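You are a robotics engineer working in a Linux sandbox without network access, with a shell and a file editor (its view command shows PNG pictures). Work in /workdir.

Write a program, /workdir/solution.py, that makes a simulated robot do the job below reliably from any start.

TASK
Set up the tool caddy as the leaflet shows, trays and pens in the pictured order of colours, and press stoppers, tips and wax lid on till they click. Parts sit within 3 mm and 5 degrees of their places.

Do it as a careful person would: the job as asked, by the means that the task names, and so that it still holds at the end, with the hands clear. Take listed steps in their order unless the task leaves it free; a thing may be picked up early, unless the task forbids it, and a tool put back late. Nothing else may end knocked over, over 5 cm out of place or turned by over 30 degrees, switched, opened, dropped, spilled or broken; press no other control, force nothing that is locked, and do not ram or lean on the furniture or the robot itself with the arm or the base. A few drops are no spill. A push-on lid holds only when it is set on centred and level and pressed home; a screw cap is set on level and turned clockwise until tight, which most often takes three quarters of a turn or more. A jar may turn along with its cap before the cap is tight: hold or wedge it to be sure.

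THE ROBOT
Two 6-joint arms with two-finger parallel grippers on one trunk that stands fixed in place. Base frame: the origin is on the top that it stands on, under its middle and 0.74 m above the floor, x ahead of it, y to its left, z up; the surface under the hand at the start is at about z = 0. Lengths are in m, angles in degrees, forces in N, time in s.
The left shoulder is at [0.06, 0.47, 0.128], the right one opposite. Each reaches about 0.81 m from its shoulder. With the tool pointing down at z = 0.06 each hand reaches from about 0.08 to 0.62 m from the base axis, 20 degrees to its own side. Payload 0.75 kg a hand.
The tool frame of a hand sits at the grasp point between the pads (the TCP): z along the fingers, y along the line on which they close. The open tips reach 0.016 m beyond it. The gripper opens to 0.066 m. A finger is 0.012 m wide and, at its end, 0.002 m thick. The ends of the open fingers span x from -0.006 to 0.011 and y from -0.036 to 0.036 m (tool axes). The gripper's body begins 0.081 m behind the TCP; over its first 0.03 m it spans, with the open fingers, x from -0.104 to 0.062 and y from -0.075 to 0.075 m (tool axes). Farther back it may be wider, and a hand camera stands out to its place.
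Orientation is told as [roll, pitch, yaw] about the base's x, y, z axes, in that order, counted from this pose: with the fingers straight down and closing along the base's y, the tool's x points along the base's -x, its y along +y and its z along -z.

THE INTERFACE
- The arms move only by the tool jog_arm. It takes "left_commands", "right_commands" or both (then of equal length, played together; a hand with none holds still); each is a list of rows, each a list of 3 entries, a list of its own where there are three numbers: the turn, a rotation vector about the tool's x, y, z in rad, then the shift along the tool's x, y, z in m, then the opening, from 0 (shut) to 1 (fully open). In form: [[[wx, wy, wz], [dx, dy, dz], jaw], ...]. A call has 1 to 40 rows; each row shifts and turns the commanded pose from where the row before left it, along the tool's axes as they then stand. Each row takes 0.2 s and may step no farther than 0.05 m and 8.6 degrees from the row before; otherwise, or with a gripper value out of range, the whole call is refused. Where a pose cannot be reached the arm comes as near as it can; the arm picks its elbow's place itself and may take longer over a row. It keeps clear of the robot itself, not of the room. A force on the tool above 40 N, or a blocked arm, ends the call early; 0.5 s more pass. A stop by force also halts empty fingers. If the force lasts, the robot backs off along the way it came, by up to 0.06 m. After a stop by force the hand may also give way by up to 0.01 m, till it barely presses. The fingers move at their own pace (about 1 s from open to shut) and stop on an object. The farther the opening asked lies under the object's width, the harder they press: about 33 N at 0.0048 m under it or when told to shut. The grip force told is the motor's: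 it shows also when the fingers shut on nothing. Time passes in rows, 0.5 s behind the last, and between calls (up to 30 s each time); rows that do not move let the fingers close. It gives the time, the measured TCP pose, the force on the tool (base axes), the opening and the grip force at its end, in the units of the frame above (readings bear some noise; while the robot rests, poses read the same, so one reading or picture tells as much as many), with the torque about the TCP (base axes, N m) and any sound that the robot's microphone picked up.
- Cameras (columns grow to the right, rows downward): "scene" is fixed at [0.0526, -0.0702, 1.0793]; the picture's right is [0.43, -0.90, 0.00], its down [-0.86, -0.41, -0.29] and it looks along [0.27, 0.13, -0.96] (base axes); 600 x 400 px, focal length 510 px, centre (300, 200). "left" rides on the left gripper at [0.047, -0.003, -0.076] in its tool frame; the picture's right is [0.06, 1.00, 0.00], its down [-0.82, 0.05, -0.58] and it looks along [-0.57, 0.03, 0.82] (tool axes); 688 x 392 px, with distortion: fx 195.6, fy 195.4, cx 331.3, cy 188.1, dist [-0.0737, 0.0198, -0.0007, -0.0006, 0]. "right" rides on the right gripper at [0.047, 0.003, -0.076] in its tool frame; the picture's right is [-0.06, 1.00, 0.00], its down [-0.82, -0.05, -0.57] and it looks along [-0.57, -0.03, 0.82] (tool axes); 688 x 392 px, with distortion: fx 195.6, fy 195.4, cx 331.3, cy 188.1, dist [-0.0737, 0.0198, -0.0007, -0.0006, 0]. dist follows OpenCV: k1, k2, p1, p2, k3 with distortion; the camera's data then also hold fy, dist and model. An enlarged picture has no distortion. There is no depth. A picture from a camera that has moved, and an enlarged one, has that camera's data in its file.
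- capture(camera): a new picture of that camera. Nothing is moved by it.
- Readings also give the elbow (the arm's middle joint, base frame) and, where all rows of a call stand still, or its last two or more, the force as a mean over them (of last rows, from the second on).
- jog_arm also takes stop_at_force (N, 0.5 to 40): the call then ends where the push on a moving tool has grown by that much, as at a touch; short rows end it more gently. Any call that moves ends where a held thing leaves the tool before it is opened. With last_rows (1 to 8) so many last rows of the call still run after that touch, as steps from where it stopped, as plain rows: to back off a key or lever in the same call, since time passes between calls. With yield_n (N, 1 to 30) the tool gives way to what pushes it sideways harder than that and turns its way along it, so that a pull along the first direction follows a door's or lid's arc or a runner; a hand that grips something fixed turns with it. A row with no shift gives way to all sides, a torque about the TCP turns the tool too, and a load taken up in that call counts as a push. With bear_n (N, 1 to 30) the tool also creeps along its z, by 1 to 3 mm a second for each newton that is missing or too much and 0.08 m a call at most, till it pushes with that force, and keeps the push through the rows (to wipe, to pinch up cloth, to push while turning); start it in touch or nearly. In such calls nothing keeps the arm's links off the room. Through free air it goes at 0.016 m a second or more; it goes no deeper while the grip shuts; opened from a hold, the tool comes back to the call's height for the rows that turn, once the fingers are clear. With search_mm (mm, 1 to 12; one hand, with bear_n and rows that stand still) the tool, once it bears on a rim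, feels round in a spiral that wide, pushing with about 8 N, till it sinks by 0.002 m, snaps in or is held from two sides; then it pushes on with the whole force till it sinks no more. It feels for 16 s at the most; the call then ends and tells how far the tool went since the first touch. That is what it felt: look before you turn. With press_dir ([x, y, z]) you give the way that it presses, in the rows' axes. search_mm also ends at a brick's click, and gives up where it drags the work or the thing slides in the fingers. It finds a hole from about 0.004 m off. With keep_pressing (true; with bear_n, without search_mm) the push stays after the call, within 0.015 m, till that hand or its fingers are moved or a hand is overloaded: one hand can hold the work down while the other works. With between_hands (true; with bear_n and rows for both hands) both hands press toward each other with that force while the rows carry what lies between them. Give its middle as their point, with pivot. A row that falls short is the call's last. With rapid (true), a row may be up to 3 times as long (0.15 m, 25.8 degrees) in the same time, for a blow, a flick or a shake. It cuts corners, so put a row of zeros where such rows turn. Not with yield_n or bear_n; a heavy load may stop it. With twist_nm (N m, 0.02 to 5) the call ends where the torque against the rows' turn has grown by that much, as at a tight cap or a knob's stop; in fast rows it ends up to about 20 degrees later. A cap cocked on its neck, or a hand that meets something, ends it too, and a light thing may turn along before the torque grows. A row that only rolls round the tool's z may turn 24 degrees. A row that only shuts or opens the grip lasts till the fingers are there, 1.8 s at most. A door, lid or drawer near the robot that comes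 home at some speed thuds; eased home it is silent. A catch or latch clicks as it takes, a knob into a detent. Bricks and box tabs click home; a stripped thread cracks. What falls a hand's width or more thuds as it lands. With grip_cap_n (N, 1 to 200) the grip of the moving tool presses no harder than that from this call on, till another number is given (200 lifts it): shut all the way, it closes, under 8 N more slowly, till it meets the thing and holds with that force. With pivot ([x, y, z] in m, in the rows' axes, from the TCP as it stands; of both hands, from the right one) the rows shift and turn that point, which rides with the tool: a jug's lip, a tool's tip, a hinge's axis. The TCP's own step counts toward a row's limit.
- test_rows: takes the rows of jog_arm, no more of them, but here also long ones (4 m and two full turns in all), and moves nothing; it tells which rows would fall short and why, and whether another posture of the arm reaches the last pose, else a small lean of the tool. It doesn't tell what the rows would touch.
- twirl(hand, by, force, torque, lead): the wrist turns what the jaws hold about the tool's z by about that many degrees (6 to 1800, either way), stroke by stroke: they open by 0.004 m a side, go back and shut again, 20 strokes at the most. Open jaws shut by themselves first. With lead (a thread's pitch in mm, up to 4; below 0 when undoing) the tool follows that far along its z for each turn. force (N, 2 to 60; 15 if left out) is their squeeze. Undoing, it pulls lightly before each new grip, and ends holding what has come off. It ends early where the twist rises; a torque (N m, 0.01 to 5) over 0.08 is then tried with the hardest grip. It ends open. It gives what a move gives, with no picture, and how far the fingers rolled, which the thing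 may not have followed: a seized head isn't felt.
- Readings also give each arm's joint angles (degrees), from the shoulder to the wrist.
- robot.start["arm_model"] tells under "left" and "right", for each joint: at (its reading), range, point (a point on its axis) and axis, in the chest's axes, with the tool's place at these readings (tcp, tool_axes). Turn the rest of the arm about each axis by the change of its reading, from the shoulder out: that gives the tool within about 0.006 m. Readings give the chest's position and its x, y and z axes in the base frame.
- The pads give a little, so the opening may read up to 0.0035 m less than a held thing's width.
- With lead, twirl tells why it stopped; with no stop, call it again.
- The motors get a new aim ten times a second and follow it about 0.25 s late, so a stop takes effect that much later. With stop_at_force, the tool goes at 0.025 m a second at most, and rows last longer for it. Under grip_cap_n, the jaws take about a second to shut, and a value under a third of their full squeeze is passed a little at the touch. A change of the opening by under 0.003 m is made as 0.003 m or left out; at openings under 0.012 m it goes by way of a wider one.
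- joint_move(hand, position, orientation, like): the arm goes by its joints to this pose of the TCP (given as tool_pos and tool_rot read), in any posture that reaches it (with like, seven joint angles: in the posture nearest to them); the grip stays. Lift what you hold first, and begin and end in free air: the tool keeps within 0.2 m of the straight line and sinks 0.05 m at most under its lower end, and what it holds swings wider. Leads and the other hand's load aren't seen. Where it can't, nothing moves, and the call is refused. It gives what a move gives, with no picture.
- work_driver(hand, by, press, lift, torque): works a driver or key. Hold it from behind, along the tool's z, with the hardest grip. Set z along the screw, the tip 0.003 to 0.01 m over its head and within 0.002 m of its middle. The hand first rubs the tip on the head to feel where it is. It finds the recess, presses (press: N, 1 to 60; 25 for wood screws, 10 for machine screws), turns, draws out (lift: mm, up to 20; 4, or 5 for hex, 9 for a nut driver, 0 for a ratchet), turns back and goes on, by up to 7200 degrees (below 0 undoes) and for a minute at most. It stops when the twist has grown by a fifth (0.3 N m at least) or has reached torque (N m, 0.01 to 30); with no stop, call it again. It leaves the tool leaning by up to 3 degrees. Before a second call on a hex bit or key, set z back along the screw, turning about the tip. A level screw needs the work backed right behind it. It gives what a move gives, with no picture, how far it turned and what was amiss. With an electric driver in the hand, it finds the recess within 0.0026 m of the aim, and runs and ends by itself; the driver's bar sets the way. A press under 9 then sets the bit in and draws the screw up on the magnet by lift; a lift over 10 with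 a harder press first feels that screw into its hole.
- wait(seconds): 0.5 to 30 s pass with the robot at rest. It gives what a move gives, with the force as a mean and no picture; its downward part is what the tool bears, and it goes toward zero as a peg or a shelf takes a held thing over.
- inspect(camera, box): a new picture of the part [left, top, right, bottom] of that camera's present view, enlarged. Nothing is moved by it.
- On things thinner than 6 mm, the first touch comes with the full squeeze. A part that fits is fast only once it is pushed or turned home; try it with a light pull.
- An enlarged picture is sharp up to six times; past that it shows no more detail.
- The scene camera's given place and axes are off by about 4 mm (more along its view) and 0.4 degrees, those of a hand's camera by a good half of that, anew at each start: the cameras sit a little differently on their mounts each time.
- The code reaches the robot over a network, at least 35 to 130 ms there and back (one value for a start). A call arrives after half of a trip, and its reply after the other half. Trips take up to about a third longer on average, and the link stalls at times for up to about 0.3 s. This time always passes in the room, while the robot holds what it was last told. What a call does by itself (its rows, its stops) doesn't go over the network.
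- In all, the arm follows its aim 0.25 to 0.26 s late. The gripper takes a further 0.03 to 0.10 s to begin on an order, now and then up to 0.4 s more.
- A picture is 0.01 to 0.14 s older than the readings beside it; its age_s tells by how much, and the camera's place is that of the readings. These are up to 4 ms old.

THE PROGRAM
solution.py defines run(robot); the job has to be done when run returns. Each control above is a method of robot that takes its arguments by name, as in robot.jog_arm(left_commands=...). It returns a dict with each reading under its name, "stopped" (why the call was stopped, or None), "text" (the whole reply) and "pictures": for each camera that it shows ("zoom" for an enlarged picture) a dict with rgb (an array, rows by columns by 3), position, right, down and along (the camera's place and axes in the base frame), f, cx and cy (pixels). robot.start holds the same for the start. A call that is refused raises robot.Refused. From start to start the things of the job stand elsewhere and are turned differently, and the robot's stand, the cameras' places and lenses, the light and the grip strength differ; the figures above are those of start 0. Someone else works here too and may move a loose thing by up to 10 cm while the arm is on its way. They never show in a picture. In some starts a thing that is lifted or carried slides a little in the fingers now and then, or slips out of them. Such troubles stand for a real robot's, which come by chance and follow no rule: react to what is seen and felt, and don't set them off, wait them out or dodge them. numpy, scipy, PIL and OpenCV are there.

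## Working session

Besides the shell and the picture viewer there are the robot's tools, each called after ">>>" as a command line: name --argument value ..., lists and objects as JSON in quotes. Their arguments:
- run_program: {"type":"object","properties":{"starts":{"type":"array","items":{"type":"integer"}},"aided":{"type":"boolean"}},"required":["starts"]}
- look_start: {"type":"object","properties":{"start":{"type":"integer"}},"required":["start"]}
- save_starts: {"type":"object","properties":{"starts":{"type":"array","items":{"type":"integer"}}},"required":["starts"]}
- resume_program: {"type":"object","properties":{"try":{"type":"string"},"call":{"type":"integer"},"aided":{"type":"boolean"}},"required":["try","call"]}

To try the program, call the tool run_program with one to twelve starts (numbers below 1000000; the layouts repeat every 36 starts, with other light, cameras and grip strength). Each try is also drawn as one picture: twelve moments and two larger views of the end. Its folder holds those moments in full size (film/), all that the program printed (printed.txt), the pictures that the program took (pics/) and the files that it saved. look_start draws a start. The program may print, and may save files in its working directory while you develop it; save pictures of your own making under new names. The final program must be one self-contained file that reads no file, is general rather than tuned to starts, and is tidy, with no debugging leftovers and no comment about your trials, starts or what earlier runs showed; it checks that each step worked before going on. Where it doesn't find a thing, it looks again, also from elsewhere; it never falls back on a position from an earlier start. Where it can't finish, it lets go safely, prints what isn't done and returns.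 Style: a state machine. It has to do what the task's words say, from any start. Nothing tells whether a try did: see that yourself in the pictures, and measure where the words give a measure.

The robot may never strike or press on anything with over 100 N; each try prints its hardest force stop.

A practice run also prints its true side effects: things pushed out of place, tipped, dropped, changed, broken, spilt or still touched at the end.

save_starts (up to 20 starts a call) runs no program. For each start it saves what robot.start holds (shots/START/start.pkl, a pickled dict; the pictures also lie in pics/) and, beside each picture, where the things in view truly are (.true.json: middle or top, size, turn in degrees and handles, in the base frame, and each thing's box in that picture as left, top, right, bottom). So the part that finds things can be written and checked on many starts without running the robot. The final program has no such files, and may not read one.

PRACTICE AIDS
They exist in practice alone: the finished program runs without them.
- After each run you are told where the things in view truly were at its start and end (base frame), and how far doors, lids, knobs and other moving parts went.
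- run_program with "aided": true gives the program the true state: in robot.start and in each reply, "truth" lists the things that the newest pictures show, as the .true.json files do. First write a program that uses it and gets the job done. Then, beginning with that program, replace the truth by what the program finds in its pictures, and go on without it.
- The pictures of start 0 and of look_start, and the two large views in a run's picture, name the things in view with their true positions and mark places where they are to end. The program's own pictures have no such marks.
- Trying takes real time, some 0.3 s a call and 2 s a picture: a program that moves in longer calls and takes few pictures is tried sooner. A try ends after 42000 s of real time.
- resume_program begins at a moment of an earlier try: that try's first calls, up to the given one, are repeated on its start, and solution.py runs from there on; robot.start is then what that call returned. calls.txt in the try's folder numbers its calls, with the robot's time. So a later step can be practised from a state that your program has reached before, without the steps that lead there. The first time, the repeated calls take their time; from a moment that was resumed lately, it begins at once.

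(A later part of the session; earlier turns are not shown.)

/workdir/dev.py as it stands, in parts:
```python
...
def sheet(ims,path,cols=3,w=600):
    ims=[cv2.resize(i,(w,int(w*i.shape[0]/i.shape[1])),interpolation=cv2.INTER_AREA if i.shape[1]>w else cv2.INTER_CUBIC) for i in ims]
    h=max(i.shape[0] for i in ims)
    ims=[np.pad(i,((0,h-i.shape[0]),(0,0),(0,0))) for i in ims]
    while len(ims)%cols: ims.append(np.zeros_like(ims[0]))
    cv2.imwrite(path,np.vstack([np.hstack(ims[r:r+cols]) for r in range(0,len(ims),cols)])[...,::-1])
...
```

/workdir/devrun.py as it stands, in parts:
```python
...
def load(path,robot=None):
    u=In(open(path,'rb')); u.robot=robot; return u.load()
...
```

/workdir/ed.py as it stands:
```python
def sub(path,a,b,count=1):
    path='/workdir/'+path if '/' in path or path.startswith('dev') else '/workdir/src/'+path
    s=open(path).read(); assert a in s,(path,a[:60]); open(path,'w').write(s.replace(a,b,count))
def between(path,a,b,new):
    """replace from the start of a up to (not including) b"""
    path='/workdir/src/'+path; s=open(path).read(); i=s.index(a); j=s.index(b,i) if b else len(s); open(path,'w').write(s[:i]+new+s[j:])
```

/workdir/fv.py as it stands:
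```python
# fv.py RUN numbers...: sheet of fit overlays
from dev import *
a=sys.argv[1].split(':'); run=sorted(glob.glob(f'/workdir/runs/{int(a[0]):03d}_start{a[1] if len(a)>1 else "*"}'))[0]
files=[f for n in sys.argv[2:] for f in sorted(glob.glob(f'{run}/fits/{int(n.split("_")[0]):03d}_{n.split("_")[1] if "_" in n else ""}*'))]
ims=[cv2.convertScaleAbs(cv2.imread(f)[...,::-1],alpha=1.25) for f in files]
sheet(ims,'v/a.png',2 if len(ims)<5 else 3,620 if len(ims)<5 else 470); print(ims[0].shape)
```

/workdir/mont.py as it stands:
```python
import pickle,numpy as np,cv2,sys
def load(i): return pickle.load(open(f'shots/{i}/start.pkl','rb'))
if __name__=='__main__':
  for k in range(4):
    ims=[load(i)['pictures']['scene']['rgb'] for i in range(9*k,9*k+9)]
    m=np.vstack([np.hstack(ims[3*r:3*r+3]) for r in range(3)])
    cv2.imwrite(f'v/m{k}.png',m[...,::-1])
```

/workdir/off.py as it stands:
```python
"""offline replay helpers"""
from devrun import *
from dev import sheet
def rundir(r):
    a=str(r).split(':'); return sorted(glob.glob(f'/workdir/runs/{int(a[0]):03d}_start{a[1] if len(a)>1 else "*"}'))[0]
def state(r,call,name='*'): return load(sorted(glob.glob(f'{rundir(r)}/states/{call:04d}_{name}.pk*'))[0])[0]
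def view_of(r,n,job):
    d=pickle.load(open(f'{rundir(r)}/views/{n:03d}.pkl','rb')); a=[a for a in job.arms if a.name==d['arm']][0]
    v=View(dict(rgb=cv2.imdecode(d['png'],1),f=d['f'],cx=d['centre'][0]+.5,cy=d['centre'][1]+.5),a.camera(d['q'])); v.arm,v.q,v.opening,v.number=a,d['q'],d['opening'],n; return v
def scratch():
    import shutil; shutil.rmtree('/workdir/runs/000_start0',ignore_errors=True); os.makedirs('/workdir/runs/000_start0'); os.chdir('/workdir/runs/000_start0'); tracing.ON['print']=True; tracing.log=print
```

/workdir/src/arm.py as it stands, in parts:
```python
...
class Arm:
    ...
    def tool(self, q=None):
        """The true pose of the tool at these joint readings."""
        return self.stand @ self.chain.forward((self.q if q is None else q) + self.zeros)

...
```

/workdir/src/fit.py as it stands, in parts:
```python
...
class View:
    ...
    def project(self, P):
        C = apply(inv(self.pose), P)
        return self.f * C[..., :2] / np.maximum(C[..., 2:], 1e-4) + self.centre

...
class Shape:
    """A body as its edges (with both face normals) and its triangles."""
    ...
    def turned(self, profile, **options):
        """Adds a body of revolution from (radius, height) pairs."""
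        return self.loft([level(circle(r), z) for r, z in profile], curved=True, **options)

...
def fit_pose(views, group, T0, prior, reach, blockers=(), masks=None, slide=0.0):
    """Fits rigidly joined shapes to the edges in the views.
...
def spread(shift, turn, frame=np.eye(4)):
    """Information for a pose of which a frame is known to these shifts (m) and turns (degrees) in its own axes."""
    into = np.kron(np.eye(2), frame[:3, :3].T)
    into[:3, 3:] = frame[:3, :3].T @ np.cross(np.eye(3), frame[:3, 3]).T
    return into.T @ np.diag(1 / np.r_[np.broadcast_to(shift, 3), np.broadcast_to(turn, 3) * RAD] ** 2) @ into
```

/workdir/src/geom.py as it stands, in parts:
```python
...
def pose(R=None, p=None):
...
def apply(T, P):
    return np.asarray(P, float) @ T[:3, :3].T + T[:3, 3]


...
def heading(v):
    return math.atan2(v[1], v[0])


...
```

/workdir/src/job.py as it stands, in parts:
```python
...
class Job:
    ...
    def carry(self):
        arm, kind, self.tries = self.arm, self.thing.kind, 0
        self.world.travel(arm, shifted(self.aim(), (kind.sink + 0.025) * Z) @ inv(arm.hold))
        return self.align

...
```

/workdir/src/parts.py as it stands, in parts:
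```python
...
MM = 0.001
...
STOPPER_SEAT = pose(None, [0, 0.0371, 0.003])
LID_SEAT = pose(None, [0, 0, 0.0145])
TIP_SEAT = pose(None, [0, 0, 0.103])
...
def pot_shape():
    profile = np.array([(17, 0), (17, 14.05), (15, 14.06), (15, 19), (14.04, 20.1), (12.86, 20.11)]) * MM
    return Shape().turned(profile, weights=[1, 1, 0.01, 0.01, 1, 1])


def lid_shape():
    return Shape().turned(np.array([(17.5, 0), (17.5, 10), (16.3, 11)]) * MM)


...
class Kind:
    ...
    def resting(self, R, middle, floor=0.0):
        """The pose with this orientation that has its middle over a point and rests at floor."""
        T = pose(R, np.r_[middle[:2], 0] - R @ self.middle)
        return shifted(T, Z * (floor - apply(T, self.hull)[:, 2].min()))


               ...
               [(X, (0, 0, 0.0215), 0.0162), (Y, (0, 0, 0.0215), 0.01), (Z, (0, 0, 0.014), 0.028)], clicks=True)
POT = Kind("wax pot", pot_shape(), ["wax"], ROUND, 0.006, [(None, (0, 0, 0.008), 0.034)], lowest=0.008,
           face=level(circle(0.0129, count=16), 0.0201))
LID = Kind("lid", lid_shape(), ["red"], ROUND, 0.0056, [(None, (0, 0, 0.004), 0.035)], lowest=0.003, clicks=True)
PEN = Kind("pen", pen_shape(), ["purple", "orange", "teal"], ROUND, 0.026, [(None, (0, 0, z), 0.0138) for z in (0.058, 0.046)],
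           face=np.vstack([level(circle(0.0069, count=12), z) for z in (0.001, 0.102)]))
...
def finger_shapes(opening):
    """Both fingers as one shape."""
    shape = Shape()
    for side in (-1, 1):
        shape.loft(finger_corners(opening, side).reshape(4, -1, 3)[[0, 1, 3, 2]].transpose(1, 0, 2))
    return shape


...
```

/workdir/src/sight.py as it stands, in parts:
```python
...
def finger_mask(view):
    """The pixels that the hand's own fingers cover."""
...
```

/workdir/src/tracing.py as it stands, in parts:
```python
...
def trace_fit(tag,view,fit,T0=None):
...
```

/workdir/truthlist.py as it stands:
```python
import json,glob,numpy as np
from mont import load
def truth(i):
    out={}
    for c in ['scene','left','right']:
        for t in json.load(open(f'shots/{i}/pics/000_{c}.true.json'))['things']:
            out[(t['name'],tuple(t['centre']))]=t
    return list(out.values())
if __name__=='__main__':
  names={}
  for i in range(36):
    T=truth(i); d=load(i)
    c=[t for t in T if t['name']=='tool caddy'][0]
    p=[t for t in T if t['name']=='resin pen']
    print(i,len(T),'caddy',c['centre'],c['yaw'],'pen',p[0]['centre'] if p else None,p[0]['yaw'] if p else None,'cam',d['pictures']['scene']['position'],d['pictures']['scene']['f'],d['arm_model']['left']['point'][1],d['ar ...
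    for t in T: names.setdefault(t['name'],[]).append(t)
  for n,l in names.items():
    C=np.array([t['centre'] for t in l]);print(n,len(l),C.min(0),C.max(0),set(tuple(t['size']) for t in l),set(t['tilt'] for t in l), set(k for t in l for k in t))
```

View /workdir/v/a.png

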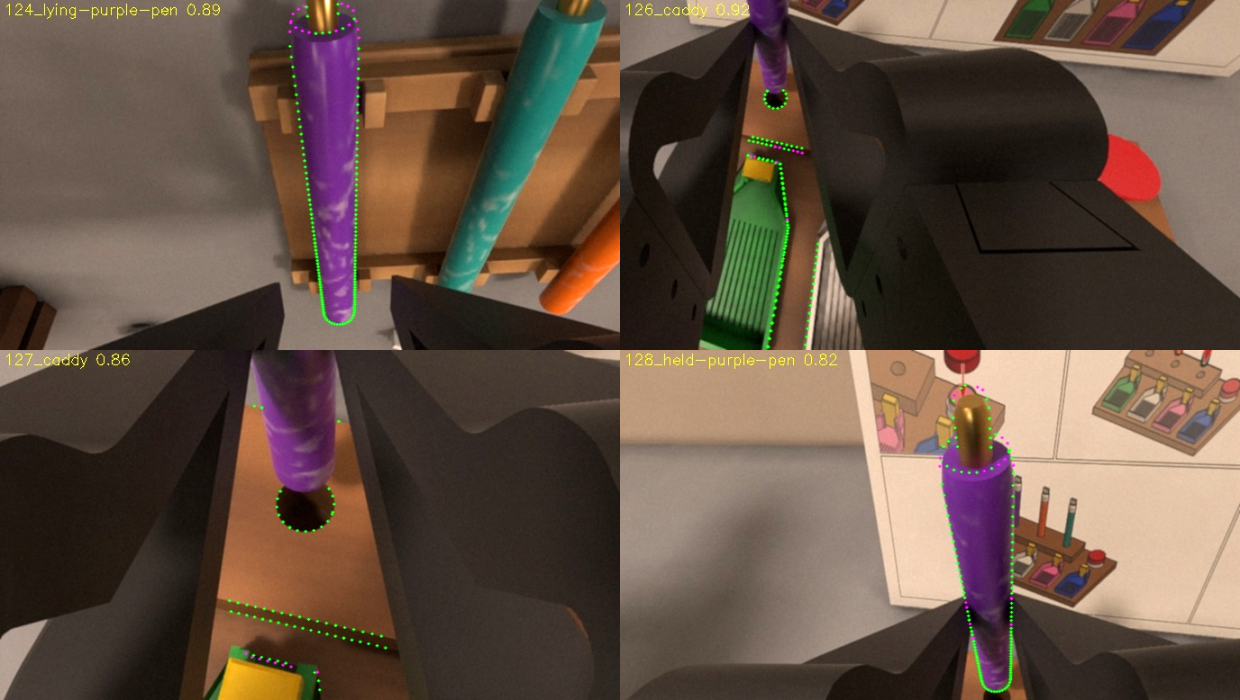

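```bash
cd /workdir && cat > t12.py <<'EOF'
from off import *
j24=load(sorted(glob.glob(rundir(24)+'/states/*carry.pkl'))[0])[0]; j25=load(sorted(glob.glob(rundir(25)+'/states/*carry.pkl'))[0])[0]
ims=[]
for r,j,n in ((25,j25,123),(25,j25,125),(24,j24,125),(25,j25,131)):
    v=view_of(r,n,j); a=v.arm
    T=a.tool(v.q)@a.hold if n>124 else state(25,462,'plan').thing.T
    if n==123:
        for z in (0.008,0.104):
            c=v.project(apply(T,[0,0,z])).astype(int); ims.append(cv2.resize(v.rgb[max(0,c[1]-40):c[1]+40,c[0]-50:c[0]+50],None,fx=5,fy=5,interpolation=cv2.INTER_CUBIC))
    else:
        c=v.project(apply(T,[0,0,0.104])).astype(int); ims.append(cv2.resize(v.rgb[max(0,c[1]-72):c[1]+72,c[0]-90:c[0]+90],None,fx=3,fy=3,interpolation=cv2.INTER_CUBIC))
sheet([cv2.convertScaleAbs(i,alpha=1.4) for i in ims],'v/a.png',3,400)
EOF
ls runs/025_start0/states | head -3; python t12.py
```

```text
0460_locate.pkl
0462_pick.pkl
0462_plan.pkl
```

View /workdir/v/a.png

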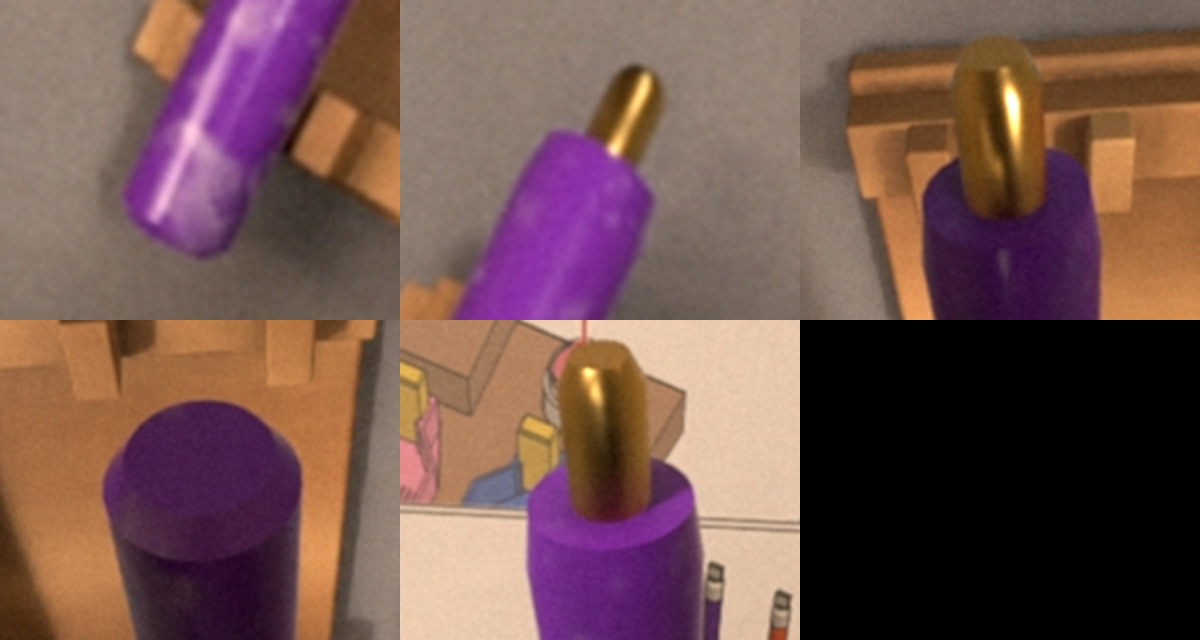

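```bash
cd /workdir && cat > refine.py <<'EOF'
from off import *
def refine(make,p,D,order,steps=(0.8,0.4,0.2,0.1),prior=spread(0.002,1.5),reach=0.0012):
    p=np.array(p,float); D=[list(d) for d in D]
    def score(p,keep=False):
        S=make(p); F=[fit_pose([v],[(S,np.eye(4))],T,prior,reach,b,m) for v,T,b,m in D]
        if keep:
            for d,f in zip(D,F): d[1]=f.T
        return np.array([f.score for f in F])
    print(score(p,True))
    for st in steps:
        for k in order:
            c=[(score(p+d*st*np.eye(len(p))[k]).mean()-1e-4*abs(d),d*st) for d in (-2,-1,0,1,2)]; p[k]+=max(c)[1]
        print(p,score(p,True),flush=True)
    return p,D
def held(v,hold): a=v.arm; return (v,a.tool(v.q)@hold,[(finger_shapes(v.opening+0.003),a.tool(v.q))],None)
def lying(v,T): return (v,T,[],[finger_mask(v)])
EOF
cat > t12.py <<'EOF'
from refine import *
j24=load(sorted(glob.glob(rundir(24)+'/states/*carry.pkl'))[0])[0]; j25=load(sorted(glob.glob(rundir(25)+'/states/*carry.pkl'))[0])[0]
T=state(25,462,'plan').thing.T; h25=j25.arm.hold; h24=j24.arm.hold@PEN.twin
D=[lying(view_of(25,123,j25),T),lying(view_of(24,123,j24),T),lying(view_of(25,124,j25),T),lying(view_of(24,124,j24),T)]
D+=[held(view_of(25,n,j25),h25) for n in (125,128,131)]+[held(view_of(24,n,j24),h24) for n in (125,127)]
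def make(p):
    s=Shape().turned(np.array([(p[0],0),(p[2],p[1]),(p[2],p[3]),(p[4],p[5])])*MM,weights=[1,1,-1,1])
    return s.turned(np.array([(p[6],p[5]),(p[6],p[7]),(p[8],112)])*MM,weights=[1,-2,2],sides=2)
p,D=refine(make,[5,2,6.9,96,5.9,101.5,2.75,109.5,1.8],D,(5,4,3,6,7,8,0,1,2))
for v,T,_,_ in D[:4]: print(apply(T,[[0,0,0],[0,0,0.112]]).ravel()*1000)
j=state(23,412,'carry'); jl=state(23,438,'carry')
D=[lying(view_of(23,111,j),state(23,405,'plan').thing.T),lying(view_of(23,112,j),j.thing.T),held(view_of(23,113,j),j.arm.hold),held(view_of(23,115,j),j.arm.hold),lying(view_of(23,116,j),state(23,428,'choose').thing.T)]
refine(lambda p:Shape().turned(np.array([(p[0],0),(p[0],p[1]),(p[2],p[1]+.01),(p[2],p[3]),(p[4],21),(p[5],21.01)])*MM,weights=[1,1,.3,.3,1,1]),[17,14.5,15,19.8,14,12.9],D,range(6),(0.4,0.2,0.1))
D=[lying(view_of(23,117,jl),state(23,430,'plan').thing.T),lying(view_of(23,118,jl),jl.thing.T),held(view_of(23,119,jl),jl.arm.hold),held(view_of(23,121,jl),jl.arm.hold),lying(view_of(23,122,j),state(23,460,'choose').thing.T)]
refine(lambda p:Shape().turned(np.array([(p[0],0),(p[0],p[1]),(p[2],p[3])])*MM),[17.5,10,16.3,11],D,range(4),(0.4,0.2,0.1))
EOF
python t12.py; grep -h "wax pot lid" -r shots/*/pics/*.true.json -A12 | head -0; python - <<'EOF'
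from truthlist import truth
print({tuple(t['size']) for i in range(36) for t in truth(i) if t['name']=='wax pot lid'},{(t['centre'][2],t['tilt'],tuple(t['foot_top_z'])) for i in range(36) for t in truth(i) if t['name']=='wax pot lid'})
EOF
```

```text
[0.9369 0.9377 0.9653 0.9046 0.7976 0.8456 0.7794 0.8079 0.7972]
[  5.8    2.     6.9   96.8    5.9  101.5    2.75 109.5    0.2 ] [0.9197 0.9286 0.9709 0.904  0.8761 0.8907 0.8143 0.8479 0.8011]
[  5.8    1.6    6.9   96.8    5.9  101.9    2.75 108.7    0.2 ] [0.9243 0.9587 0.9719 0.9459 0.8862 0.9057 0.8987 0.8249 0.7898]
[  6.     1.6    6.9   96.8    5.9  101.9    2.75 108.7    0.2 ] [0.9246 0.9618 0.9721 0.9397 0.8958 0.9106 0.9044 0.8401 0.8064]
[  5.9    1.6    6.9   96.8    5.9  101.7    2.75 108.8    0.2 ] [0.9188 0.9423 0.9716 0.9513 0.8964 0.9275 0.9039 0.8366 0.8199]
[ 311.3031 -344.7377   14.4071  200.4774 -358.5551   22.8183]
[ 309.9067 -341.5557   20.6028  199.2285 -358.4358   23.6702]
[ 307.8567 -342.2351   20.9836  197.3568 -360.4852   21.8245]
[ 311.8374 -341.986    20.6324  201.3341 -360.2349   20.5399]
[0.896  0.8586 0.8515 0.9025 0.8557]
[17.  14.9 14.2 20.6 14.  12.9] [0.9283 0.8849 0.8636 0.9011 0.8651]
[17.  14.7 13.8 20.8 14.  12.9] [0.9383 0.8969 0.8772 0.9118 0.8767]
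[17.  14.9 13.9 20.7 14.1 12.9] [0.9402 0.9003 0.8717 0.9165 0.887 ]
[0.839  0.7353 0.8374 0.8367 0.8908]
[17.1  9.2 16.3 11. ] [0.9306 0.8845 0.923  0.9093 0.9184]
[17.1  9.4 16.3 11. ] [0.9307 0.883  0.9269 0.9001 0.9239]
[17.2  9.5 16.3 11. ] [0.9261 0.8796 0.9498 0.9166 0.9181]
{(0.035, 0.035, 0.011)} {(0.006, 0, (0.0, 0.011))}
```

```bash
cd /workdir && python - <<'EOF'
from ed import *
sub('parts.py','[(17, 0), (17, 14.05), (15, 14.06), (15, 19), (14.04, 20.1), (12.86, 20.11)]','[(17, 0), (17, 15), (14.1, 15.01), (14.1, 21), (12.9, 21.01)]')
sub('parts.py','weights=[1, 1, 0.01, 0.01, 1, 1])','weights=[1, 1, 0.01, 1, 1])')
sub('parts.py','count=16), 0.0201))','count=16), 0.021))')
sub('parts.py','[(17.5, 0), (17.5, 10), (16.3, 11)]','[(17.3, 0), (17.3, 9.6), (16.3, 11)]')
sub('parts.py','LID_SEAT = pose(None, [0, 0, 0.0145])','LID_SEAT = pose(None, [0, 0, 0.015])')
sub('parts.py','ROUND, 0.0056,','ROUND, 0.006,')
s=open('refine.py').read()
s=s.replace("F=[fit_pose([v],[(S,np.eye(4))],T,prior,reach,b,m) for v,T,b,m in D]","F=[fit_pose([v],[(S,np.eye(4))],T,prior if b else spread([.003,.003,1e-5],[.01,.01,3],pose(T[:3,:3].T)),reach,b,m) for v,T,b,m in D]")
open('refine.py','w').write(s)
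EOF
cat > t12.py <<'EOF'
from refine import *
j24=load(sorted(glob.glob(rundir(24)+'/states/*carry.pkl'))[0])[0]; j25=load(sorted(glob.glob(rundir(25)+'/states/*carry.pkl'))[0])[0]
T=state(25,462,'plan').thing.T; h25=j25.arm.hold; h24=j24.arm.hold@PEN.twin
T=PEN.resting(rz(heading(T[:3,2])+math.pi/2)@rx(90*RAD),apply(T,PEN.middle),0.012); print(T)
D=[lying(view_of(25,123,j25),T),lying(view_of(24,123,j24),T),lying(view_of(25,124,j25),T),lying(view_of(24,124,j24),T)]
D+=[held(view_of(25,n,j25),h25) for n in (125,128,131)]+[held(view_of(24,n,j24),h24) for n in (125,127)]
def make(p):
    s=Shape().turned(np.array([(p[0],0),(p[2],p[1]),(p[2],p[3]),(p[4],p[5])])*MM,weights=[1,1,-1,1])
    return s.turned(np.array([(p[6],p[5]),(p[6],p[7]),(p[8],p[9])])*MM,weights=[1,-2,2],sides=2)
p,D=refine(make,[5.5,1.8,6.9,96.5,5.9,101.5,2.75,109,1.8,111.5],D,(5,9,4,3,6,7,8,0,1,2))
for v,T,_,_ in D[:4]: print(apply(T,[[0,0,0],[0,0,0.112]]).ravel()*1000)
scratch()
for v,T,b,m in D: trace_fit('x',v,fit_pose([v],[(make(p),np.eye(4))],T,spread(1e-4,0.1),0.001,b,m))
EOF
python t12.py | grep -v " fit "; python fv.py 0 123 124 125 128
```

```text
[[ 0.1667  0.     -0.986   0.3094]
 [-0.986   0.     -0.1667 -0.3426]
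 [ 0.      1.      0.      0.0189]
 [ 0.      0.      0.      1.    ]]
[0.9066 0.9202 0.607  0.8773 0.8379 0.8495 0.829  0.8292 0.8007]
[  7.1    1.8    6.9   97.3    5.9  103.1    2.75 109.8    1.   112.3 ] [0.9444 0.9556 0.8296 0.8994 0.8115 0.8035 0.8455 0.8311 0.7891]
[  7.1    1.     6.9   97.3    5.9  102.3    2.75 109.8    0.2  111.5 ] [0.9466 0.9549 0.8935 0.8859 0.8539 0.9034 0.8512 0.8374 0.7888]
[  7.1    1.4    6.9   97.1    6.1  102.1    2.75 109.6    0.6  111.1 ] [0.9515 0.9651 0.9017 0.9069 0.8693 0.8932 0.8587 0.838  0.8482]
[  7.1    1.2    6.9   97.1    6.1  101.9    2.75 109.6    0.4  111.1 ] [0.9444 0.9611 0.9021 0.8958 0.9236 0.9103 0.8596 0.8186 0.8616]
[ 308.3561 -342.7063   18.899   197.8961 -361.2151   18.8977]
[ 308.6788 -342.6796   18.8991  198.2296 -361.2526   18.8976]
[ 309.1608 -342.013    18.9121  198.6637 -360.2993   18.9293]
[ 309.4302 -342.3394   18.9089  198.9274 -360.5912   18.9131]
(389, 688, 3)
```

View /workdir/v/a.png

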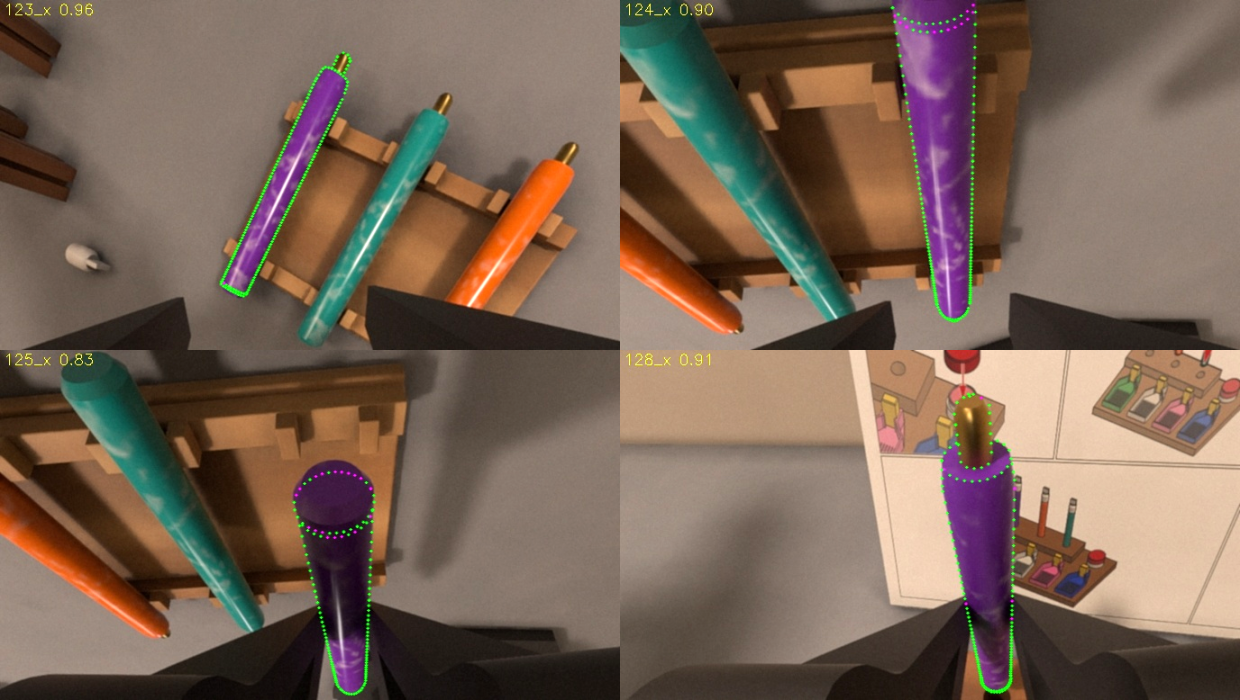

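```bash
cd /workdir && ls && wc -l *.py src/* 2>/dev/null; cat conf.json
```

```text
__pycache__
a.txt
b.txt
cal.pkl
cal2.pkl
cal3.pkl
conf.json
dev.py
devrun.py
ed.py
fv.py
leaf.pkl
log6.pkl
log7.pkl
mont.py
off.py
pics
refine.py
replay.py
rs.py
runs
shapes_dev.py
shots
solution.py
src
start0
stub.py
t1.py
t10.py
t11.py
t12.py
t2.py
t3.py
t4.py
t5.py
t6.py
t7.py
t8.py
t9.py
tr.sh
truthlist.py
v
     29 dev.py
     48 devrun.py
      6 ed.py
      6 fv.py
      7 mont.py
     11 off.py
     16 refine.py
     14 replay.py
      8 rs.py
     92 shapes_dev.py
      2 solution.py
      2 stub.py
     27 t1.py
     20 t10.py
     16 t11.py
     13 t12.py
     15 t2.py
     22 t3.py
     31 t4.py
     12 t5.py
     10 t6.py
     30 t7.py
      8 t8.py
     10 t9.py
     18 truthlist.py
      0 src/__pycache__
    226 src/arm.py
    340 src/fit.py
    166 src/geom.py
    218 src/job.py
    233 src/look.py
    162 src/parts.py
    149 src/plan.py
    358 src/sight.py
     36 src/tracing.py
    242 src/world.py
   2603 total
{"resume": "/workdir/runs/023_start0/states/0460_locate.pkl", "stop": "", "exec": "", "state": ""}
```

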